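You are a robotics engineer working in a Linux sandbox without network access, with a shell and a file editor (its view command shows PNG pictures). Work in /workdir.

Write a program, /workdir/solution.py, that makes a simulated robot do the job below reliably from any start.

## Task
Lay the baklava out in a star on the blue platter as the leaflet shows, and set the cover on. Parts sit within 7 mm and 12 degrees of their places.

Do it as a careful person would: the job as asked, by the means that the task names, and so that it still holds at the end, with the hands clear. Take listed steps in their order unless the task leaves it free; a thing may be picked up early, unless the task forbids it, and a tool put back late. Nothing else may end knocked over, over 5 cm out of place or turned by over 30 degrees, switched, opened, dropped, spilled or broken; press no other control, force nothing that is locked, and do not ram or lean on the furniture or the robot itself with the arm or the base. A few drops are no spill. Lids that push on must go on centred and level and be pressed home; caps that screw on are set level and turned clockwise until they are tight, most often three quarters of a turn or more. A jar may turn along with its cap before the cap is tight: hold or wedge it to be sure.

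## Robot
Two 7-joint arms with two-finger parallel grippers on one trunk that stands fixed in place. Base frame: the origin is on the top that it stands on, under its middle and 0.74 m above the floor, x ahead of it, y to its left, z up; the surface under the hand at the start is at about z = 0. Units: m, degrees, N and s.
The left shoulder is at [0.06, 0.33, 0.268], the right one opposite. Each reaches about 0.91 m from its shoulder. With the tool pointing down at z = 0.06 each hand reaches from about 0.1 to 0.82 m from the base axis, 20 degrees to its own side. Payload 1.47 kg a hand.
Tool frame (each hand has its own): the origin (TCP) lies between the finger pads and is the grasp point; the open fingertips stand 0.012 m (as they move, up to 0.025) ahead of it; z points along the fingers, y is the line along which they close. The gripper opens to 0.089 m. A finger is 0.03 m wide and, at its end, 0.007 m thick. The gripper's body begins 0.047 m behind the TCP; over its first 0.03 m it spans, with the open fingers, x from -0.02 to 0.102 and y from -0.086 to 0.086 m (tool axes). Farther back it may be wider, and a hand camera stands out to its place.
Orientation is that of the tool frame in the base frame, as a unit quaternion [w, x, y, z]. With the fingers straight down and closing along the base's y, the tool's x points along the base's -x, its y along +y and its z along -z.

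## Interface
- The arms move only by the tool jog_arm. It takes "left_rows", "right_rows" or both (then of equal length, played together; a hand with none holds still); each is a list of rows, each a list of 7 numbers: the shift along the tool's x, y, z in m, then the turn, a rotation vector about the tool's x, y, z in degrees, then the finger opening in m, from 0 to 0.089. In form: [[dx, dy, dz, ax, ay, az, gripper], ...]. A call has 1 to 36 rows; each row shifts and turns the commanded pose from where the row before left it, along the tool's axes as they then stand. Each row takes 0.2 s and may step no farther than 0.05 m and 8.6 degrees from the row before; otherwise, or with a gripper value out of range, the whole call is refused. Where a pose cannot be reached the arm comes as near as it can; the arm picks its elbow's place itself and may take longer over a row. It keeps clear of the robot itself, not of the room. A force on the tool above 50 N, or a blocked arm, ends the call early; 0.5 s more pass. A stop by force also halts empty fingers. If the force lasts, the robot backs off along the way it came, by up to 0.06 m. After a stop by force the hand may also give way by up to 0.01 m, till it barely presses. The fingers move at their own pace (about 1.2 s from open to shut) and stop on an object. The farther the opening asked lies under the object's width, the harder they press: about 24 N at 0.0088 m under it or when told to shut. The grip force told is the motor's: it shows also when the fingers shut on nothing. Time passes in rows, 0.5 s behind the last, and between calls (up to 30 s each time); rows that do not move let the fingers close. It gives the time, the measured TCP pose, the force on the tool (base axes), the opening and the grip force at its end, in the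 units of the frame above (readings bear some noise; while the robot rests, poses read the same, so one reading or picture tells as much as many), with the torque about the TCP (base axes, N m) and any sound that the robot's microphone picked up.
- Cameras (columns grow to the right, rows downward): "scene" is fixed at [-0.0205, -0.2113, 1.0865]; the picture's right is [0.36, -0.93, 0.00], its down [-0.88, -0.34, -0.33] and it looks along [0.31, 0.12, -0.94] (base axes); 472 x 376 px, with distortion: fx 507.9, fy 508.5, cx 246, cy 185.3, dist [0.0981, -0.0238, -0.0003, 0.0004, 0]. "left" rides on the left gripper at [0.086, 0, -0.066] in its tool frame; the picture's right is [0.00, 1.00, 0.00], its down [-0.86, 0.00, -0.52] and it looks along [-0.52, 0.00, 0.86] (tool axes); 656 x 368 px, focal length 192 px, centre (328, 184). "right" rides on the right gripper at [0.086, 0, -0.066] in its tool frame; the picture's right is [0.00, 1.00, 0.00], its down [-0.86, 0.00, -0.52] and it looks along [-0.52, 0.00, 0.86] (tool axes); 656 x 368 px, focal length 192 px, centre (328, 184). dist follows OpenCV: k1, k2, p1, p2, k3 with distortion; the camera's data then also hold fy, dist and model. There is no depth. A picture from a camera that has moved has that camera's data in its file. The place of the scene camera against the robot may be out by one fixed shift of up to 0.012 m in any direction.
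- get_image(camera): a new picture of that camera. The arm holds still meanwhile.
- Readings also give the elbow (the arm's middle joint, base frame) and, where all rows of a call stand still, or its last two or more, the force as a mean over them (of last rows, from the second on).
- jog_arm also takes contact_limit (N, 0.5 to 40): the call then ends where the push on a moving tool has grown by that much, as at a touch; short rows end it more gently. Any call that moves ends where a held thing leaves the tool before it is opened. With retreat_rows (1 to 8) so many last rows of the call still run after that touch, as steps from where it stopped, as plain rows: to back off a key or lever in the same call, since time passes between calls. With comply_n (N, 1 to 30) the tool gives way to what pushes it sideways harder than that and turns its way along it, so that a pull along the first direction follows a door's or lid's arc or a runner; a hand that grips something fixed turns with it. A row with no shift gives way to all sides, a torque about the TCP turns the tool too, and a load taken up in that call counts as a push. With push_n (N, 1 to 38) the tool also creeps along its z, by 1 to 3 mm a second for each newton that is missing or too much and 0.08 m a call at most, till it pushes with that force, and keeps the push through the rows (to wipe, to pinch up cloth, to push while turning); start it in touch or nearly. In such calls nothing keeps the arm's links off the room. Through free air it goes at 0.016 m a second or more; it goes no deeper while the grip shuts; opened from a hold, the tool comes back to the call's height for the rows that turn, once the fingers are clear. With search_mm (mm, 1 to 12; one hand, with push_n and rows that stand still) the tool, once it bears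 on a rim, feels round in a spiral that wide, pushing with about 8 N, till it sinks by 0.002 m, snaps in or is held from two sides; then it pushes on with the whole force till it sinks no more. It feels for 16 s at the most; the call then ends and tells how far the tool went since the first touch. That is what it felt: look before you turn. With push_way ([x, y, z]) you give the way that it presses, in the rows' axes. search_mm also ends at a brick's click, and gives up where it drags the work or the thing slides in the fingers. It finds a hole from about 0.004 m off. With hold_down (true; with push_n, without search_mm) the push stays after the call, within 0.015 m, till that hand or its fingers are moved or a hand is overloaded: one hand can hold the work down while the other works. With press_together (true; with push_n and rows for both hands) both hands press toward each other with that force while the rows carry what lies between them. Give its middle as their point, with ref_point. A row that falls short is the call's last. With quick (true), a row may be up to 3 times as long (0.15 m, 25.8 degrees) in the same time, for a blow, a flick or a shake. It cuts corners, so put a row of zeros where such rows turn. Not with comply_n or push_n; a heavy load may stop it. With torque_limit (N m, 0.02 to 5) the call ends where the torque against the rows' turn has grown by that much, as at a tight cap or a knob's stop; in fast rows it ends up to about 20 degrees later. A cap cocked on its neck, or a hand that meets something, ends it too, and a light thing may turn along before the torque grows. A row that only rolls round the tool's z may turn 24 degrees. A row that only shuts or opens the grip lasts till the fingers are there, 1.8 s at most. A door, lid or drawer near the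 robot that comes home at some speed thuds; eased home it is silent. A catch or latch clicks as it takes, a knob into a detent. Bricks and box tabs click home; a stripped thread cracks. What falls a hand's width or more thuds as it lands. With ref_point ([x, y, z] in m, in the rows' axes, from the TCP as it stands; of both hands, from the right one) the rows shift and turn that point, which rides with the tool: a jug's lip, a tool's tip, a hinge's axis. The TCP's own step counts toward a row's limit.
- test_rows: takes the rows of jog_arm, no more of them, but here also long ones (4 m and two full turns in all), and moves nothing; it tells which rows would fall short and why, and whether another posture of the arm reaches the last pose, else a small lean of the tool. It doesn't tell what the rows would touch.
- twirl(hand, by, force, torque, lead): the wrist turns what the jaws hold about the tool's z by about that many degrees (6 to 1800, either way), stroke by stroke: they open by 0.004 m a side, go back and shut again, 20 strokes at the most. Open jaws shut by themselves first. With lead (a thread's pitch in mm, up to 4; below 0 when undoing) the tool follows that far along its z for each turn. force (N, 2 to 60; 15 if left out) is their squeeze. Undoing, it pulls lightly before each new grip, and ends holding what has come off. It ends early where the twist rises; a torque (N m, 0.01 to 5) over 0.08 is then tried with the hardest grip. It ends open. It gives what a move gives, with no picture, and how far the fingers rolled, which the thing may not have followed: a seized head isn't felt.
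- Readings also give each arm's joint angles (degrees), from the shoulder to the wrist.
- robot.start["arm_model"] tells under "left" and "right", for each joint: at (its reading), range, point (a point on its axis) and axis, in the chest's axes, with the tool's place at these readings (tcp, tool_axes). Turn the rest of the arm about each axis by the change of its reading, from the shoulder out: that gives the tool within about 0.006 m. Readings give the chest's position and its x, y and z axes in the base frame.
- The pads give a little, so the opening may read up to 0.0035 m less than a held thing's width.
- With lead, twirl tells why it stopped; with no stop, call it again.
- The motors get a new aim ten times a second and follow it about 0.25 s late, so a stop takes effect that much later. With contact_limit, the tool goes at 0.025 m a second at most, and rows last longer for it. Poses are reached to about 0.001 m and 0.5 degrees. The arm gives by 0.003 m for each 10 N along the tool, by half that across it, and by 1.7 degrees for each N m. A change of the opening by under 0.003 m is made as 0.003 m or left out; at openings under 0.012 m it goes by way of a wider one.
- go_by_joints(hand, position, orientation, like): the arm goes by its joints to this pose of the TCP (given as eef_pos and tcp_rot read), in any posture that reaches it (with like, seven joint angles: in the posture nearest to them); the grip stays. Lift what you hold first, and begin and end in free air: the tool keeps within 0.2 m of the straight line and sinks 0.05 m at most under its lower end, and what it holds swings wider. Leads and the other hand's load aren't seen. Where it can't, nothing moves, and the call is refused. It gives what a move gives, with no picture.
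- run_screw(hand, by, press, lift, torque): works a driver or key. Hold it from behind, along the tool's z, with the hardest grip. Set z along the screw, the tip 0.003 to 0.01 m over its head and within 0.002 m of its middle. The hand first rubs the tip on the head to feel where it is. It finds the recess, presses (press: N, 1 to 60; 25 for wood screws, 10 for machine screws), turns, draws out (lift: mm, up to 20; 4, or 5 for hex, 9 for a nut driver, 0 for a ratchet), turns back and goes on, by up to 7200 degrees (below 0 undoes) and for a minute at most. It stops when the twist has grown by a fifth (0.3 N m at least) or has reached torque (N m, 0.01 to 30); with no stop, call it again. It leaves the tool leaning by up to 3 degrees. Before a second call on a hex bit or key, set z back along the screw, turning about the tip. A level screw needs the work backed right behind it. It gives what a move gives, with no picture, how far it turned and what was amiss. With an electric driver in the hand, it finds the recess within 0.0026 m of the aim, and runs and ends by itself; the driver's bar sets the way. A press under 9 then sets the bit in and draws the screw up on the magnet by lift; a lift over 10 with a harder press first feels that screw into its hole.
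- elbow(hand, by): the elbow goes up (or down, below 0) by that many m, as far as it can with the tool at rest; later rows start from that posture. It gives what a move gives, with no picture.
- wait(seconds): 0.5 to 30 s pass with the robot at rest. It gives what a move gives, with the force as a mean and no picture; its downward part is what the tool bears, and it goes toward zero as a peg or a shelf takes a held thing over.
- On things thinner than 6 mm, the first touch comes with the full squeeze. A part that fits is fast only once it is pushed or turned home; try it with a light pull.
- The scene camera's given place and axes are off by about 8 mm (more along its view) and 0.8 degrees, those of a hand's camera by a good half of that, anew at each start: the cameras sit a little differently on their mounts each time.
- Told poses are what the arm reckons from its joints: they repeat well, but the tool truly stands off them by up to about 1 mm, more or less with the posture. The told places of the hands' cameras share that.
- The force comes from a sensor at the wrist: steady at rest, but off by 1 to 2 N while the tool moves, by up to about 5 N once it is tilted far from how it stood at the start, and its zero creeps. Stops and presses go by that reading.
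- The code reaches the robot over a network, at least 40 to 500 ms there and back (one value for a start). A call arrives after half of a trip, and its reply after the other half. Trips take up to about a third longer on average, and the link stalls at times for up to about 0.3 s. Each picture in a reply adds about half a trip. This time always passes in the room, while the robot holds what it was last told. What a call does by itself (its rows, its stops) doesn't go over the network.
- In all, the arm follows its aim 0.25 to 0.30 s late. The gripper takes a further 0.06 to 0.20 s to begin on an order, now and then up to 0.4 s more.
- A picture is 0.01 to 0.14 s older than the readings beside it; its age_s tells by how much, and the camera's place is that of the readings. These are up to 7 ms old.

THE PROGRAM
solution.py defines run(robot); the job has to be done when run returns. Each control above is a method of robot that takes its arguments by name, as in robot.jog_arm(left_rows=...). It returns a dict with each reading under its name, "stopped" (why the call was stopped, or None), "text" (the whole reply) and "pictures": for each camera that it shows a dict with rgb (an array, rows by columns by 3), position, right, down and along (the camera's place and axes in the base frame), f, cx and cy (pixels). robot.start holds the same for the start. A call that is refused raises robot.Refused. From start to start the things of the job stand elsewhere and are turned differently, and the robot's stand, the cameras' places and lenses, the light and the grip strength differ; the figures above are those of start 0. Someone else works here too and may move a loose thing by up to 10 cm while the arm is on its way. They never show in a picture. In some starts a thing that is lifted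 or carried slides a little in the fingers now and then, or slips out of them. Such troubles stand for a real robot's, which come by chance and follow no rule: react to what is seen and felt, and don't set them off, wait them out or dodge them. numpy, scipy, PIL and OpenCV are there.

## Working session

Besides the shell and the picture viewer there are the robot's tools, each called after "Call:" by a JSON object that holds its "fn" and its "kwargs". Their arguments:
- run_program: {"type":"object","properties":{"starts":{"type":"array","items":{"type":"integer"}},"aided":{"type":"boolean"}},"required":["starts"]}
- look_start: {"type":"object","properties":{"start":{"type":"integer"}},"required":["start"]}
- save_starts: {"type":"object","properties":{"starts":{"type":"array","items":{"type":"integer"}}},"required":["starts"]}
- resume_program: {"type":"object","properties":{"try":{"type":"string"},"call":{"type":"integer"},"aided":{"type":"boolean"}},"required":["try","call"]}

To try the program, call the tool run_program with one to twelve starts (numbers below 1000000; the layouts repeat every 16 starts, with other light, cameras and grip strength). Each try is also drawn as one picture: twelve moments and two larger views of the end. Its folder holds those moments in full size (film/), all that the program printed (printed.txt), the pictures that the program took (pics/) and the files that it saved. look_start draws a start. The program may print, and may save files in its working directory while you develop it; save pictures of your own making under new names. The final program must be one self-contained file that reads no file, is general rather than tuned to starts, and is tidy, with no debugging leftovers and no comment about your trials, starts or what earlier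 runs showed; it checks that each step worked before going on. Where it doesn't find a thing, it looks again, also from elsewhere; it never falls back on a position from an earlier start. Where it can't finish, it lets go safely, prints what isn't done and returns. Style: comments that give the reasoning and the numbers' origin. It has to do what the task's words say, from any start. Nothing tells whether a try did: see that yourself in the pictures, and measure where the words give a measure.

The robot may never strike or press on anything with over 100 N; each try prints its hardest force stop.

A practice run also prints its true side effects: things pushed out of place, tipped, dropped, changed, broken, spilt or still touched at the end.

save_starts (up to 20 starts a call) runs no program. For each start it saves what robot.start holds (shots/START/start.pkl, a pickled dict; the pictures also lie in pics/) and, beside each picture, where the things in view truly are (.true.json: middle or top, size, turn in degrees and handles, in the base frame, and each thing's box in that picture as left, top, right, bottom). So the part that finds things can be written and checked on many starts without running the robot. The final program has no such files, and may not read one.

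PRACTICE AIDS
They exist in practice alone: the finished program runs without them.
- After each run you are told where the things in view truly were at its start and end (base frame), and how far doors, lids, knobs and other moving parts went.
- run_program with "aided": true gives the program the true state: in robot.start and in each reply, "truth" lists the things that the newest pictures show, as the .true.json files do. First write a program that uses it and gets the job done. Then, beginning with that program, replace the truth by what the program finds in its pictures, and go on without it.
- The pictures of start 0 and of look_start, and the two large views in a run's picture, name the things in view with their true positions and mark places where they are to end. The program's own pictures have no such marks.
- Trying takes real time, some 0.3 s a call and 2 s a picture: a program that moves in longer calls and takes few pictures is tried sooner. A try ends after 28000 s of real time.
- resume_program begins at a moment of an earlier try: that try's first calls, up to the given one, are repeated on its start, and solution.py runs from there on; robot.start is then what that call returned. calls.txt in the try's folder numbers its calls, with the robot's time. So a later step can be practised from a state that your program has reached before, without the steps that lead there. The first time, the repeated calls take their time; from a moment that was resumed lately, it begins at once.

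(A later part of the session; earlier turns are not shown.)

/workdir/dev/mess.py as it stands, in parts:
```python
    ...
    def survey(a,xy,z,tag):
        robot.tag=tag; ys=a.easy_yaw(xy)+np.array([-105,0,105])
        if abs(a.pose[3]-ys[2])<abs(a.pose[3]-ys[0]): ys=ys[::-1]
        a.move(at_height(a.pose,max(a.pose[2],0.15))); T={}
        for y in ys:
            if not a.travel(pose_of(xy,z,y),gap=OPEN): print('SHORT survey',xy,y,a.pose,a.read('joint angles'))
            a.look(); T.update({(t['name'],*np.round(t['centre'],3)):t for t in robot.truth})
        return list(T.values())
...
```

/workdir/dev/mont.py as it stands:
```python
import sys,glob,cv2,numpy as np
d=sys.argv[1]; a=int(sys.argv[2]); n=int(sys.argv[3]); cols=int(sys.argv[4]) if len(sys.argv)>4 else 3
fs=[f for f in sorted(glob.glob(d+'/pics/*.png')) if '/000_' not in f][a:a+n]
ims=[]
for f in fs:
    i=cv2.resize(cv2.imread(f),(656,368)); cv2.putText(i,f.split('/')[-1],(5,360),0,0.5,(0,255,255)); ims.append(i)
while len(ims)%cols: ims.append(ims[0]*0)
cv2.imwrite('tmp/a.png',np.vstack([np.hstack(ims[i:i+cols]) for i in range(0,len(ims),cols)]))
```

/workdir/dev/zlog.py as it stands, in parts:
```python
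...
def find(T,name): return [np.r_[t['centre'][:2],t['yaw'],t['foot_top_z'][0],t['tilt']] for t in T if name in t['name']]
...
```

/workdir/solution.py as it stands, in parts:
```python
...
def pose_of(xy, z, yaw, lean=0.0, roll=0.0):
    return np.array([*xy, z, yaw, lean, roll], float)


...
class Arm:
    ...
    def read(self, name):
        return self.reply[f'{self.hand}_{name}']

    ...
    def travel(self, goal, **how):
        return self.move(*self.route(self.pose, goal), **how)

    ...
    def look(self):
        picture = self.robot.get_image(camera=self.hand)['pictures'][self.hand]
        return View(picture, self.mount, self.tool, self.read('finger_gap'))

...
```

Call:
{"fn": "run_program", "kwargs": {"starts": [6,7,9,11,13,15,17,18], "aided": true}}

```text
start 6: the program crashed; ended at 27 s after 13 calls; force stops 0; side effects: none; picture: runs/013_start6/film.png
truly, at the start (base frame, m): six-sided platter middle [0.318, -0.165, 0.009], turned -83.0 degrees; pistachio baklava middle [0.202, 0.265, 0.017], turned -67.0 degrees; pistachio baklava middle [0.192, 0.186, 0.017], turned -67.0 degrees; pistachio baklava middle [0.183, 0.108, 0.017], turned -67.0 degrees; pistachio baklava middle [0.269, 0.257, 0.017], turned -67.0 degrees; pistachio baklava middle [0.26, 0.178, 0.017], turned -67.0 degrees; pistachio baklava middle [0.251, 0.1, 0.017], turned -67.0 degrees; walnut baklava middle [0.337, 0.249, 0.017], turned -67.0 degrees; chocolate baklava middle [0.404, 0.241, 0.017], turned -67.0 degrees; walnut baklava middle [0.327, 0.17, 0.017], turned -67.0 degrees; chocolate baklava middle [0.395, 0.162, 0.017], turned -67.0 degrees; walnut baklava middle [0.318, 0.092, 0.017], turned -67.0 degrees; chocolate baklava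 middle [0.386, 0.084, 0.017], turned -67.0 degrees; platter cover middle [0.265, -0.493, 0.042], turned 108.0 degrees; tea tin middle [0.59, 0.295, 0.058], turned -79.0 degrees; baklava tray middle [0.294, 0.174, 0.006], turned -97.0 degrees
truly, at the end (base frame, m): six-sided platter middle [0.318, -0.165, 0.009], turned -83.0 degrees; pistachio baklava middle [0.202, 0.265, 0.017], turned -67.0 degrees; pistachio baklava middle [0.192, 0.186, 0.017], turned -67.0 degrees; pistachio baklava middle [0.183, 0.108, 0.017], turned -67.0 degrees; pistachio baklava middle [0.269, 0.257, 0.017], turned -67.0 degrees; pistachio baklava middle [0.26, 0.178, 0.017], turned -67.0 degrees; pistachio baklava middle [0.251, 0.1, 0.017], turned -67.0 degrees; walnut baklava middle [0.337, 0.249, 0.017], turned -67.0 degrees; chocolate baklava middle [0.404, 0.241, 0.017], turned -67.0 degrees; walnut baklava middle [0.327, 0.17, 0.017], turned -67.0 degrees; chocolate baklava middle [0.395, 0.162, 0.017], turned -67.0 degrees; walnut baklava middle [0.318, 0.092, 0.017], turned -67.0 degrees; chocolate baklava middle [0.386, 0.084, 0.017], turned -67.0 degrees; platter cover middle [0.265, -0.493, 0.042], turned 108.0 degrees; leaflet middle [0.603, -0.097, 0.133], turned -96.0 degrees; bag of almonds middle [0.593, -0.626, 0.095], turned -101.0 degrees
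Traceback (most recent call last):
  File "solution.py", line 386, in run
    try: _run(SPY)
         ~~~~^^^^^
  File "solution.py", line 323, in run
    T=survey(L,pl[:2],0.19,'calib'); tr=find(T,'tray')[0]
                                        ~~~~~~~~~~~~~~^^^
IndexError: list index out of range

start 7: the program crashed; ended at 25 s after 13 calls; force stops 0; side effects: none; picture: runs/013_start7/film.png
truly, at the start (base frame, m): six-sided platter middle [0.3, -0.173, 0.009], turned -100.0 degrees; pistachio baklava middle [0.212, 0.253, 0.017], turned -61.0 degrees; pistachio baklava middle [0.21, 0.174, 0.017], turned -61.0 degrees; pistachio baklava middle [0.209, 0.095, 0.017], turned -61.0 degrees; pistachio baklava middle [0.28, 0.252, 0.017], turned -61.0 degrees; pistachio baklava middle [0.278, 0.173, 0.017], turned -61.0 degrees; pistachio baklava middle [0.277, 0.094, 0.017], turned -61.0 degrees; walnut baklava middle [0.348, 0.251, 0.017], turned -61.0 degrees; chocolate baklava middle [0.416, 0.249, 0.017], turned -61.0 degrees; walnut baklava middle [0.346, 0.172, 0.017], turned -61.0 degrees; chocolate baklava middle [0.414, 0.17, 0.017], turned -61.0 degrees; walnut baklava middle [0.345, 0.093, 0.017], turned -61.0 degrees; chocolate baklava middle [0.413, 0.091, 0.017], turned -61.0 degrees; platter cover middle [0.308, -0.499, 0.042], turned 70.0 degrees; tea tin middle [0.59, 0.295, 0.058], turned -79.0 degrees; baklava tray middle [0.312, 0.172, 0.006], turned -91.0 degrees
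truly, at the end (base frame, m): six-sided platter middle [0.3, -0.173, 0.009], turned -100.0 degrees; pistachio baklava middle [0.212, 0.253, 0.017], turned -61.0 degrees; pistachio baklava middle [0.21, 0.174, 0.017], turned -61.0 degrees; pistachio baklava middle [0.209, 0.095, 0.017], turned -61.0 degrees; pistachio baklava middle [0.28, 0.252, 0.017], turned -61.0 degrees; pistachio baklava middle [0.278, 0.173, 0.017], turned -61.0 degrees; pistachio baklava middle [0.277, 0.094, 0.017], turned -61.0 degrees; walnut baklava middle [0.348, 0.251, 0.017], turned -61.0 degrees; chocolate baklava middle [0.416, 0.249, 0.017], turned -61.0 degrees; walnut baklava middle [0.346, 0.172, 0.017], turned -61.0 degrees; chocolate baklava middle [0.414, 0.17, 0.017], turned -61.0 degrees; walnut baklava middle [0.345, 0.093, 0.017], turned -61.0 degrees; chocolate baklava middle [0.413, 0.091, 0.017], turned -61.0 degrees; platter cover middle [0.308, -0.499, 0.042], turned 70.0 degrees; bag of almonds middle [0.593, -0.626, 0.095], turned -101.0 degrees; leaflet middle [0.607, -0.207, 0.133], turned -91.0 degrees
Traceback (most recent call last):
  File "solution.py", line 386, in run
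    try: _run(SPY)
         ~~~~^^^^^
  File "solution.py", line 323, in run
    T=survey(L,pl[:2],0.19,'calib'); tr=find(T,'tray')[0]
                                        ~~~~~~~~~~~~~~^^^
IndexError: list index out of range

start 9: the program crashed; ended at 24 s after 13 calls; force stops 0; side effects: none; picture: runs/013_start9/film.png
truly, at the start (base frame, m): six-sided platter middle [0.356, -0.162, 0.009], turned -88.0 degrees; pistachio baklava middle [0.184, 0.24, 0.017], turned -47.0 degrees; pistachio baklava middle [0.202, 0.163, 0.017], turned -47.0 degrees; pistachio baklava middle [0.22, 0.086, 0.017], turned -47.0 degrees; pistachio baklava middle [0.25, 0.256, 0.017], turned -47.0 degrees; pistachio baklava middle [0.268, 0.179, 0.017], turned -47.0 degrees; pistachio baklava middle [0.286, 0.102, 0.017], turned -47.0 degrees; walnut baklava middle [0.316, 0.271, 0.017], turned -47.0 degrees; chocolate baklava middle [0.382, 0.287, 0.017], turned -47.0 degrees; walnut baklava middle [0.334, 0.194, 0.017], turned -47.0 degrees; chocolate baklava middle [0.4, 0.21, 0.017], turned -47.0 degrees; walnut baklava middle [0.352, 0.118, 0.017], turned -47.0 degrees; chocolate baklava middle [0.419, 0.133, 0.017], turned -47.0 degrees; platter cover middle [0.236, -0.537, 0.042], turned 106.0 degrees; tea tin middle [0.59, 0.295, 0.058], turned -79.0 degrees; leaflet middle [0.602, -0.176, 0.133], turned -91.0 degrees
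truly, at the end (base frame, m): six-sided platter middle [0.356, -0.162, 0.009], turned -88.0 degrees; pistachio baklava middle [0.184, 0.24, 0.017], turned -47.0 degrees; pistachio baklava middle [0.202, 0.163, 0.017], turned -47.0 degrees; pistachio baklava middle [0.22, 0.086, 0.017], turned -47.0 degrees; pistachio baklava middle [0.25, 0.256, 0.017], turned -47.0 degrees; pistachio baklava middle [0.268, 0.179, 0.017], turned -47.0 degrees; pistachio baklava middle [0.286, 0.102, 0.017], turned -47.0 degrees; walnut baklava middle [0.316, 0.271, 0.017], turned -47.0 degrees; chocolate baklava middle [0.382, 0.287, 0.017], turned -47.0 degrees; walnut baklava middle [0.334, 0.194, 0.017], turned -47.0 degrees; chocolate baklava middle [0.4, 0.21, 0.017], turned -47.0 degrees; walnut baklava middle [0.352, 0.118, 0.017], turned -47.0 degrees; chocolate baklava middle [0.419, 0.133, 0.017], turned -47.0 degrees; platter cover middle [0.236, -0.537, 0.042], turned 106.0 degrees; leaflet middle [0.602, -0.176, 0.133], turned -91.0 degrees; bag of almonds middle [0.593, -0.626, 0.095], turned -101.0 degrees
Traceback (most recent call last):
  File "solution.py", line 386, in run
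    try: _run(SPY)
         ~~~~^^^^^
  File "solution.py", line 323, in run
    T=survey(L,pl[:2],0.19,'calib'); tr=find(T,'tray')[0]
                                        ~~~~~~~~~~~~~~^^^
IndexError: list index out of range

start 11: the program crashed; ended at 24 s after 13 calls; force stops 0; side effects: none; picture: runs/013_start11/film.png
truly, at the start (base frame, m): six-sided platter middle [0.343, -0.17, 0.009], turned -86.0 degrees; pistachio baklava middle [0.204, 0.229, 0.017], turned -55.0 degrees; pistachio baklava middle [0.211, 0.15, 0.017], turned -55.0 degrees; pistachio baklava middle [0.217, 0.072, 0.017], turned -55.0 degrees; pistachio baklava middle [0.271, 0.235, 0.017], turned -55.0 degrees; pistachio baklava middle [0.278, 0.156, 0.017], turned -55.0 degrees; pistachio baklava middle [0.285, 0.078, 0.017], turned -55.0 degrees; walnut baklava middle [0.339, 0.241, 0.017], turned -55.0 degrees; chocolate baklava middle [0.407, 0.247, 0.017], turned -55.0 degrees; walnut baklava middle [0.346, 0.162, 0.017], turned -55.0 degrees; chocolate baklava middle [0.414, 0.168, 0.017], turned -55.0 degrees; walnut baklava middle [0.353, 0.084, 0.017], turned -55.0 degrees; chocolate baklava middle [0.421, 0.09, 0.017], turned -55.0 degrees; platter cover middle [0.282, -0.513, 0.042], turned -140.0 degrees; tea tin middle [0.59, 0.295, 0.058], turned -79.0 degrees; leaflet middle [0.597, -0.089, 0.133], turned -92.0 degrees
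truly, at the end (base frame, m): six-sided platter middle [0.343, -0.17, 0.009], turned -86.0 degrees; pistachio baklava middle [0.204, 0.229, 0.017], turned -55.0 degrees; pistachio baklava middle [0.211, 0.15, 0.017], turned -55.0 degrees; pistachio baklava middle [0.217, 0.072, 0.017], turned -55.0 degrees; pistachio baklava middle [0.271, 0.235, 0.017], turned -55.0 degrees; pistachio baklava middle [0.278, 0.156, 0.017], turned -55.0 degrees; pistachio baklava middle [0.285, 0.078, 0.017], turned -55.0 degrees; walnut baklava middle [0.339, 0.241, 0.017], turned -55.0 degrees; chocolate baklava middle [0.407, 0.247, 0.017], turned -55.0 degrees; walnut baklava middle [0.346, 0.162, 0.017], turned -55.0 degrees; chocolate baklava middle [0.414, 0.168, 0.017], turned -55.0 degrees; walnut baklava middle [0.353, 0.084, 0.017], turned -55.0 degrees; chocolate baklava middle [0.421, 0.09, 0.017], turned -55.0 degrees; platter cover middle [0.282, -0.513, 0.042], turned -140.0 degrees; leaflet middle [0.597, -0.089, 0.133], turned -92.0 degrees; bag of almonds middle [0.593, -0.626, 0.095], turned -102.0 degrees
Traceback (most recent call last):
  File "solution.py", line 386, in run
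    try: _run(SPY)
         ~~~~^^^^^
  File "solution.py", line 323, in run
    T=survey(L,pl[:2],0.19,'calib'); tr=find(T,'tray')[0]
                                        ~~~~~~~~~~~~~~^^^
IndexError: list index out of range

start 13: the program ran to its end; ended at 276 s after 176 calls; force stops 0; side effects: none; picture: runs/013_start13/film.png
truly, at the start (base frame, m): six-sided platter middle [0.32, -0.167, 0.009], turned -97.0 degrees; pistachio baklava middle [0.196, 0.167, 0.017], turned -49.0 degrees; pistachio baklava middle [0.211, 0.089, 0.017], turned -49.0 degrees; pistachio baklava middle [0.248, 0.257, 0.017], turned -49.0 degrees; pistachio baklava middle [0.263, 0.18, 0.017], turned -49.0 degrees; pistachio baklava middle [0.278, 0.102, 0.017], turned -49.0 degrees; walnut baklava middle [0.315, 0.27, 0.017], turned -49.0 degrees; chocolate baklava middle [0.381, 0.283, 0.017], turned -49.0 degrees; walnut baklava middle [0.329, 0.193, 0.017], turned -49.0 degrees; chocolate baklava middle [0.396, 0.206, 0.017], turned -49.0 degrees; walnut baklava middle [0.344, 0.115, 0.017], turned -49.0 degrees; chocolate baklava middle [0.411, 0.128, 0.017], turned -49.0 degrees; platter cover middle [0.27, -0.483, 0.042], turned -90.0 degrees; tea tin middle [0.59, 0.295, 0.058], turned -79.0 degrees; baklava tray middle [0.296, 0.186, 0.006], turned -79.0 degrees; leaflet middle [0.593, -0.256, 0.133], turned -90.0 degrees
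truly, at the end (base frame, m): six-sided platter middle [0.32, -0.167, 0.009], turned -97.0 degrees; pistachio baklava middle [0.181, 0.244, 0.017], turned -49.0 degrees; pistachio baklava middle [0.196, 0.167, 0.017], turned -49.0 degrees; pistachio baklava middle [0.211, 0.089, 0.017], turned -49.0 degrees; pistachio baklava middle [0.248, 0.257, 0.017], turned -49.0 degrees; pistachio baklava middle [0.27, 0.213, 0.017], turned -31.0 degrees; pistachio baklava middle [0.343, -0.214, 0.024], turned -13.0 degrees; walnut baklava middle [0.314, 0.27, 0.017], turned -48.0 degrees; chocolate baklava middle [0.34, -0.148, 0.02], turned -99.0 degrees; walnut baklava middle [0.238, -0.215, 0.02], turned -49.0 degrees; chocolate baklava middle [0.354, 0.275, 0.017], turned -41.0 degrees; walnut baklava middle [0.398, 0.132, 0.017], turned -40.0 degrees; platter cover middle [0.27, -0.483, 0.042], turned -90.0 degrees; bag of walnuts middle [0.57, 0.57, 0.095], turned -102.0 degrees; bridge bar middle [0.405, 0.73, 0.005], turned -86.0 degrees; mill crank middle [0.251, 0.749, 0.022], turned -96.0 degrees
platter [ 0.34   -0.1495  0.052  51.3833  0.      0.    ]
near [  0.3489  -0.1947   0.062  107.6946   0.       0.    ]
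side [  0.273   -0.1221   0.068  167.9203   0.      65.    ]
table [ 0.378  -0.0155  0.052  57.5883  0.      0.    ]
onrim [  0.2355  -0.2205   0.06   100.5465   0.       0.    ]
crowd [  0.2681   0.2126   0.062  119.4603   0.       0.    ]
side2 [  0.381    0.283    0.068  119.4154   0.      65.    ]
drop [ 0.3005 -0.2051  0.09   71.0191  0.      0.    ]

start 15: the program crashed; ended at 25 s after 13 calls; force stops 0; side effects: none; picture: runs/013_start15/film.png
truly, at the start (base frame, m): six-sided platter middle [0.287, -0.161, 0.009], turned -94.0 degrees; pistachio baklava middle [0.192, 0.231, 0.017], turned -51.0 degrees; pistachio baklava middle [0.204, 0.153, 0.017], turned -51.0 degrees; pistachio baklava middle [0.216, 0.075, 0.017], turned -51.0 degrees; pistachio baklava middle [0.259, 0.241, 0.017], turned -51.0 degrees; pistachio baklava middle [0.271, 0.163, 0.017], turned -51.0 degrees; pistachio baklava middle [0.283, 0.085, 0.017], turned -51.0 degrees; walnut baklava middle [0.326, 0.251, 0.017], turned -51.0 degrees; chocolate baklava middle [0.394, 0.262, 0.017], turned -51.0 degrees; walnut baklava middle [0.338, 0.173, 0.017], turned -51.0 degrees; chocolate baklava middle [0.406, 0.184, 0.017], turned -51.0 degrees; walnut baklava middle [0.35, 0.095, 0.017], turned -51.0 degrees; chocolate baklava middle [0.418, 0.105, 0.017], turned -51.0 degrees; platter cover middle [0.348, -0.534, 0.042], turned -92.0 degrees; tea tin middle [0.59, 0.295, 0.058], turned -79.0 degrees; baklava tray middle [0.305, 0.168, 0.006], turned -81.0 degrees
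truly, at the end (base frame, m): six-sided platter middle [0.287, -0.161, 0.009], turned -94.0 degrees; pistachio baklava middle [0.204, 0.153, 0.017], turned -51.0 degrees; pistachio baklava middle [0.216, 0.075, 0.017], turned -51.0 degrees; pistachio baklava middle [0.271, 0.163, 0.017], turned -51.0 degrees; pistachio baklava middle [0.283, 0.085, 0.017], turned -51.0 degrees; walnut baklava middle [0.326, 0.251, 0.017], turned -51.0 degrees; chocolate baklava middle [0.394, 0.262, 0.017], turned -51.0 degrees; walnut baklava middle [0.338, 0.173, 0.017], turned -51.0 degrees; chocolate baklava middle [0.406, 0.184, 0.017], turned -51.0 degrees; walnut baklava middle [0.35, 0.095, 0.017], turned -51.0 degrees; chocolate baklava middle [0.418, 0.105, 0.017], turned -51.0 degrees; platter cover middle [0.348, -0.534, 0.042], turned -92.0 degrees; bag of almonds middle [0.593, -0.626, 0.095], turned -101.0 degrees; leaflet middle [0.588, -0.261, 0.133], turned -94.0 degrees; baklava tray middle [0.305, 0.168, 0.006], turned -81.0 degrees
Traceback (most recent call last):
  File "solution.py", line 386, in run
    try: _run(SPY)
         ~~~~^^^^^
  File "solution.py", line 323, in run
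    T=survey(L,pl[:2],0.19,'calib'); tr=find(T,'tray')[0]
                                        ~~~~~~~~~~~~~~^^^
IndexError: list index out of range

start 17: the program crashed; ended at 25 s after 13 calls; force stops 0; side effects: none; picture: runs/013_start17/film.png
truly, at the start (base frame, m): six-sided platter middle [0.341, -0.098, 0.009], turned -92.0 degrees; pistachio baklava middle [0.187, 0.323, 0.017], turned -62.0 degrees; pistachio baklava middle [0.184, 0.244, 0.017], turned -62.0 degrees; pistachio baklava middle [0.181, 0.165, 0.017], turned -62.0 degrees; pistachio baklava middle [0.255, 0.32, 0.017], turned -62.0 degrees; pistachio baklava middle [0.252, 0.241, 0.017], turned -62.0 degrees; pistachio baklava middle [0.249, 0.162, 0.017], turned -62.0 degrees; walnut baklava middle [0.323, 0.317, 0.017], turned -62.0 degrees; chocolate baklava middle [0.391, 0.314, 0.017], turned -62.0 degrees; walnut baklava middle [0.32, 0.238, 0.017], turned -62.0 degrees; chocolate baklava middle [0.388, 0.235, 0.017], turned -62.0 degrees; walnut baklava middle [0.316, 0.159, 0.017], turned -62.0 degrees; chocolate baklava middle [0.384, 0.156, 0.017], turned -62.0 degrees; platter cover middle [0.367, -0.414, 0.042], turned 177.0 degrees; leaflet middle [0.592, 0.027, 0.133], turned -93.0 degrees; baklava tray middle [0.286, 0.24, 0.006], turned -92.0 degrees
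truly, at the end (base frame, m): six-sided platter middle [0.341, -0.098, 0.009], turned -92.0 degrees; pistachio baklava middle [0.187, 0.323, 0.017], turned -62.0 degrees; pistachio baklava middle [0.184, 0.244, 0.017], turned -62.0 degrees; pistachio baklava middle [0.181, 0.165, 0.017], turned -62.0 degrees; pistachio baklava middle [0.255, 0.32, 0.017], turned -62.0 degrees; pistachio baklava middle [0.252, 0.241, 0.017], turned -62.0 degrees; pistachio baklava middle [0.249, 0.162, 0.017], turned -62.0 degrees; walnut baklava middle [0.323, 0.317, 0.017], turned -62.0 degrees; chocolate baklava middle [0.391, 0.314, 0.017], turned -62.0 degrees; walnut baklava middle [0.32, 0.238, 0.017], turned -62.0 degrees; chocolate baklava middle [0.388, 0.235, 0.017], turned -62.0 degrees; walnut baklava middle [0.316, 0.159, 0.017], turned -62.0 degrees; chocolate baklava middle [0.384, 0.156, 0.017], turned -62.0 degrees; platter cover middle [0.367, -0.414, 0.042], turned 177.0 degrees; leaflet middle [0.592, 0.027, 0.133], turned -93.0 degrees; bag of almonds middle [0.593, -0.526, 0.095], turned -102.0 degrees
Traceback (most recent call last):
  File "solution.py", line 386, in run
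    try: _run(SPY)
         ~~~~^^^^^
  File "solution.py", line 323, in run
    T=survey(L,pl[:2],0.19,'calib'); tr=find(T,'tray')[0]
                                        ~~~~~~~~~~~~~~^^^
IndexError: list index out of range

start 18: the program crashed; ended at 25 s after 13 calls; force stops 0; side effects: none; picture: runs/013_start18/film.png
truly, at the start (base frame, m): six-sided platter middle [0.318, -0.164, 0.009], turned -85.0 degrees; pistachio baklava middle [0.199, 0.244, 0.017], turned -62.0 degrees; pistachio baklava middle [0.195, 0.165, 0.017], turned -62.0 degrees; pistachio baklava middle [0.192, 0.086, 0.017], turned -62.0 degrees; pistachio baklava middle [0.267, 0.241, 0.017], turned -62.0 degrees; pistachio baklava middle [0.263, 0.162, 0.017], turned -62.0 degrees; pistachio baklava middle [0.26, 0.083, 0.017], turned -62.0 degrees; walnut baklava middle [0.335, 0.238, 0.017], turned -62.0 degrees; chocolate baklava middle [0.402, 0.236, 0.017], turned -62.0 degrees; walnut baklava middle [0.331, 0.16, 0.017], turned -62.0 degrees; chocolate baklava middle [0.399, 0.157, 0.017], turned -62.0 degrees; walnut baklava middle [0.328, 0.081, 0.017], turned -62.0 degrees; chocolate baklava middle [0.396, 0.078, 0.017], turned -62.0 degrees; platter cover middle [0.25, -0.508, 0.042], turned 13.0 degrees; leaflet middle [0.603, -0.194, 0.133], turned -95.0 degrees; tea tin middle [0.59, 0.295, 0.058], turned -79.0 degrees
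truly, at the end (base frame, m): six-sided platter middle [0.318, -0.164, 0.009], turned -85.0 degrees; pistachio baklava middle [0.199, 0.244, 0.017], turned -62.0 degrees; pistachio baklava middle [0.195, 0.165, 0.017], turned -62.0 degrees; pistachio baklava middle [0.192, 0.086, 0.017], turned -62.0 degrees; pistachio baklava middle [0.267, 0.241, 0.017], turned -62.0 degrees; pistachio baklava middle [0.263, 0.162, 0.017], turned -62.0 degrees; pistachio baklava middle [0.26, 0.083, 0.017], turned -62.0 degrees; walnut baklava middle [0.335, 0.238, 0.017], turned -62.0 degrees; chocolate baklava middle [0.402, 0.236, 0.017], turned -62.0 degrees; walnut baklava middle [0.331, 0.16, 0.017], turned -62.0 degrees; chocolate baklava middle [0.399, 0.157, 0.017], turned -62.0 degrees; walnut baklava middle [0.328, 0.081, 0.017], turned -62.0 degrees; chocolate baklava middle [0.396, 0.078, 0.017], turned -62.0 degrees; platter cover middle [0.25, -0.508, 0.042], turned 13.0 degrees; leaflet middle [0.603, -0.194, 0.133], turned -95.0 degrees; bag of almonds middle [0.593, -0.626, 0.095], turned -102.0 degrees
Traceback (most recent call last):
  File "solution.py", line 386, in run
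    try: _run(SPY)
         ~~~~^^^^^
  File "solution.py", line 323, in run
    T=survey(L,pl[:2],0.19,'calib'); tr=find(T,'tray')[0]
                                        ~~~~~~~~~~~~~~^^^
IndexError: list index out of range
```

```bash
cd /workdir/dev && python - <<'E'
s=open('mess.py').read()
s=s.replace("T=survey(L,pl[:2],0.19,'calib'); tr=find(T,'tray')[0]","T=survey(L,pl[:2],0.19,'calib'); L.travel(pose_of([0.31,pl[1]+0.33],0.25,100,10)); robot.tag='wide'; L.look(); tr=find(robot.truth,'tray')[0]")
open('mess.py','w').write(s)
E
cat src/[a-c]*.py mess.py zlog.py > ../solution.py; cd ..; python dev/mont.py runs/013_start13 0 18
```

```text
(no output)
```

View /workdir/tmp/a.png

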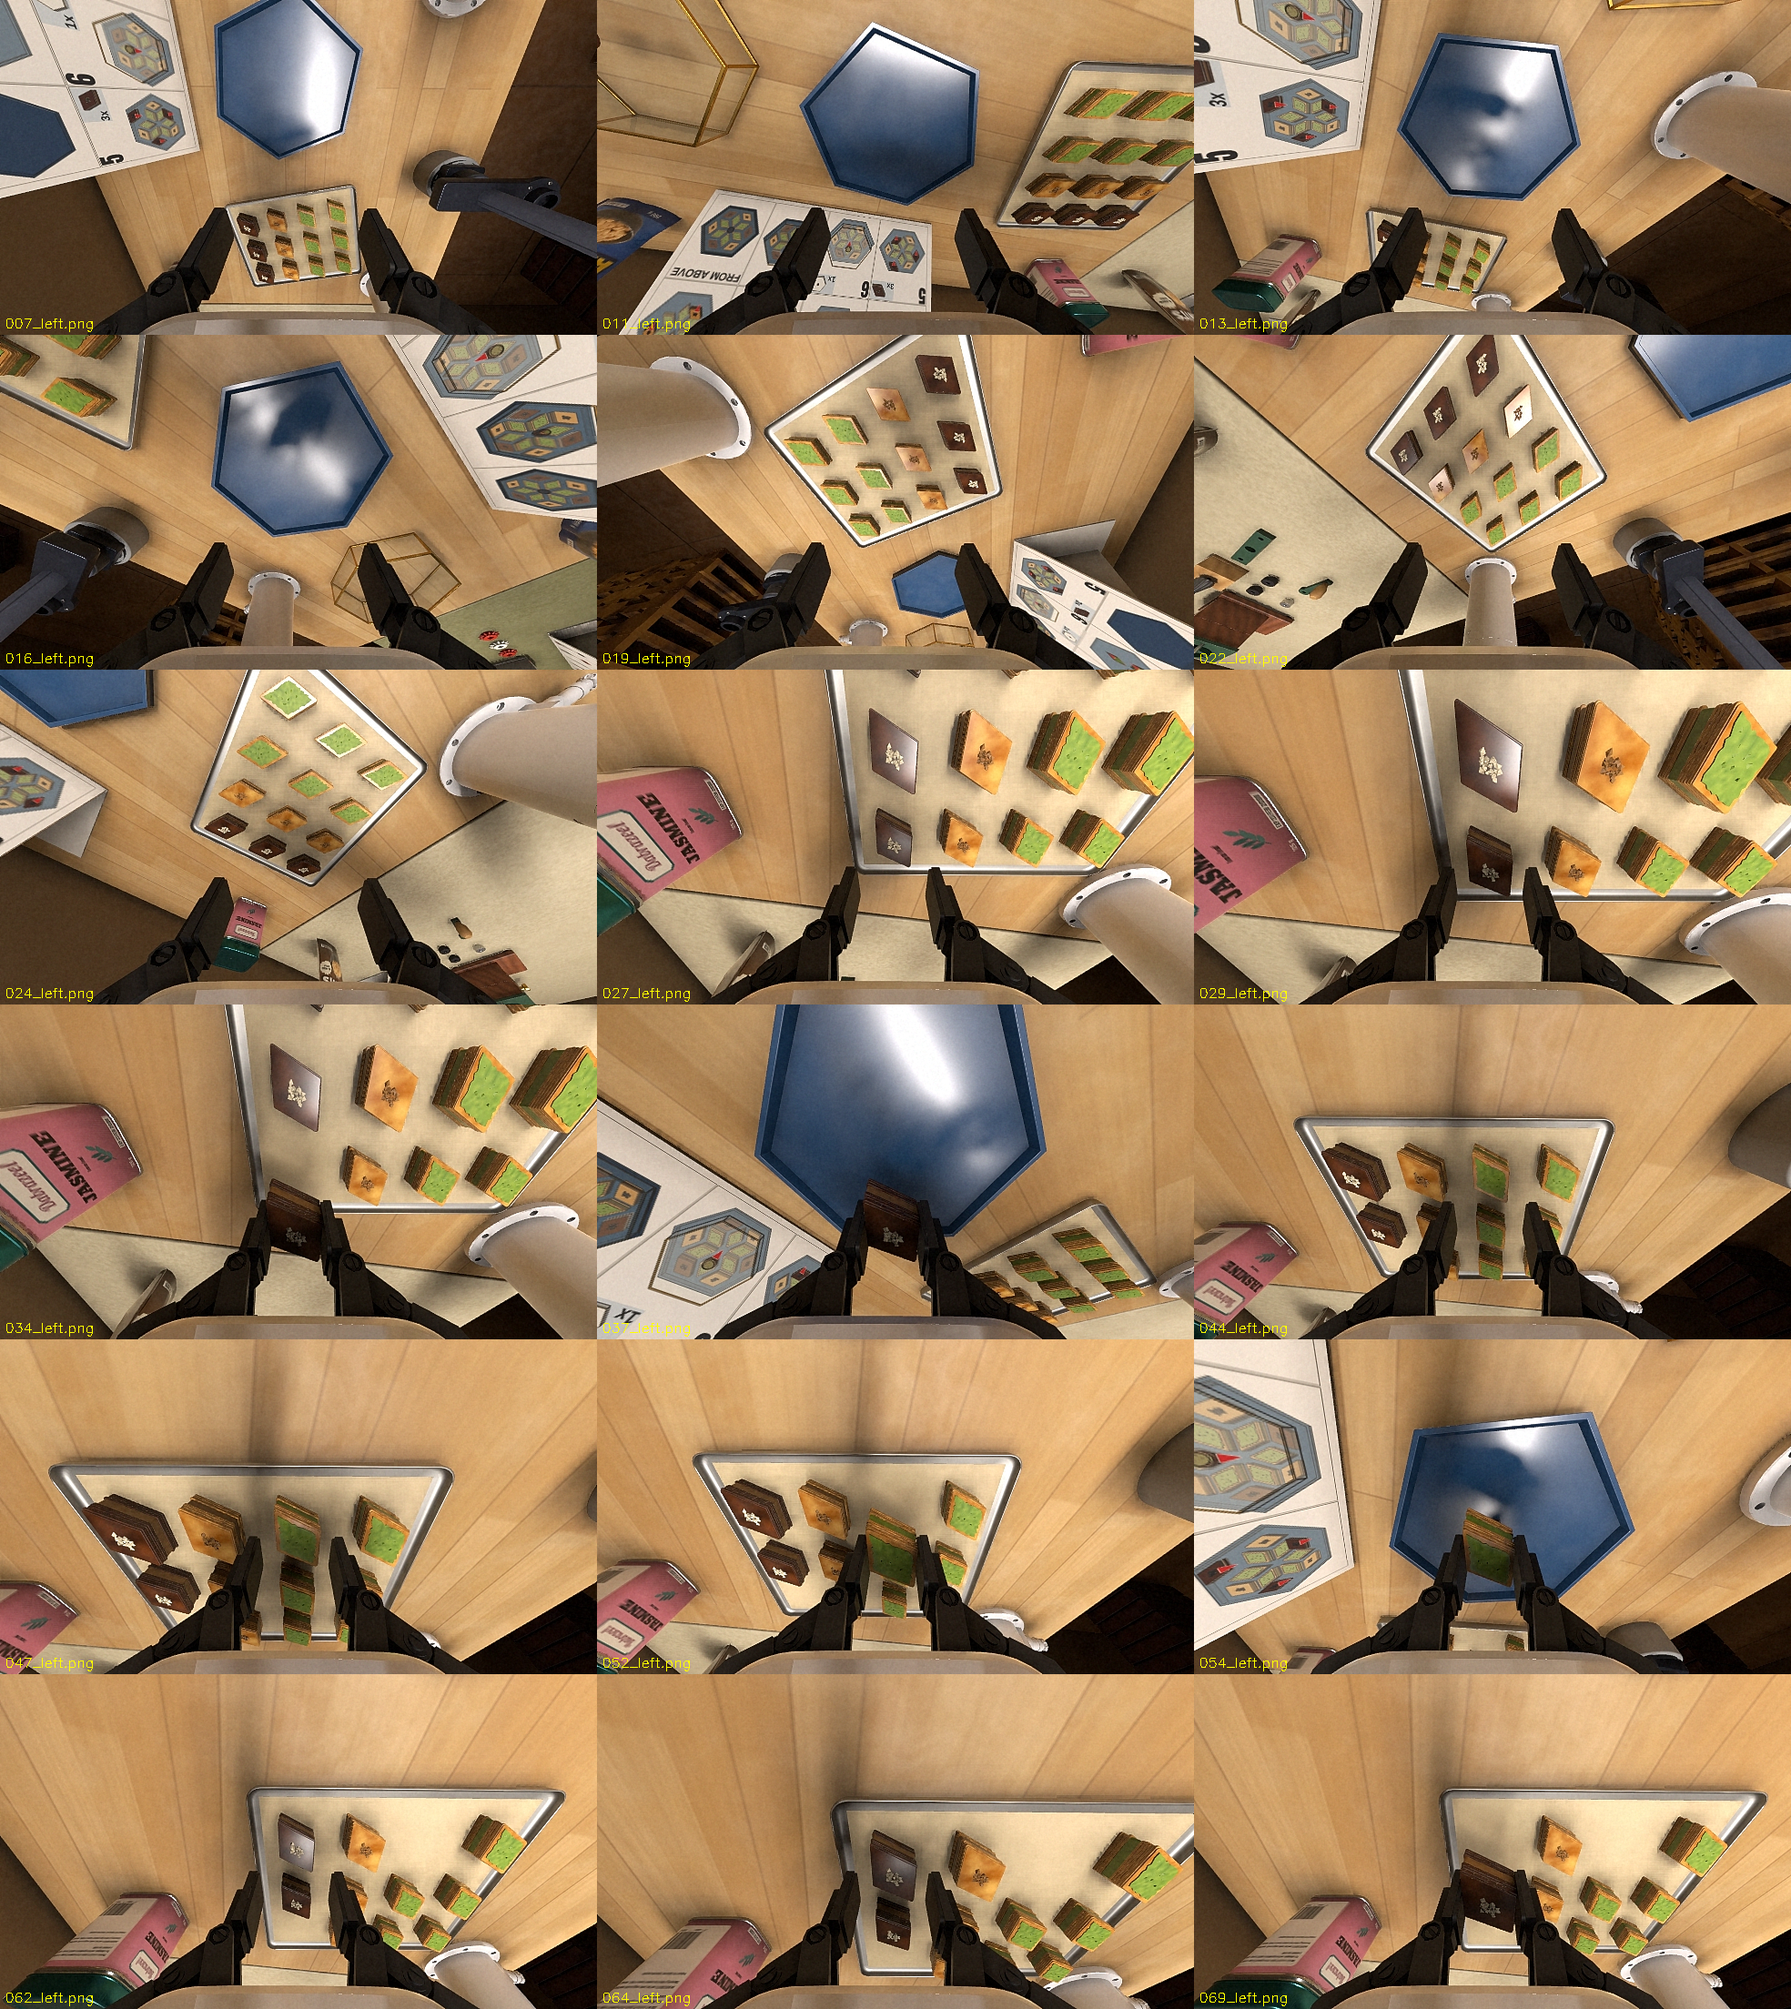

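```bash
cd /workdir/dev && sed -i 's/roll=65/roll=74/g' mess.py && cat src/[a-c]*.py mess.py zlog.py > ../solution.py
```

```text
(no output)
```

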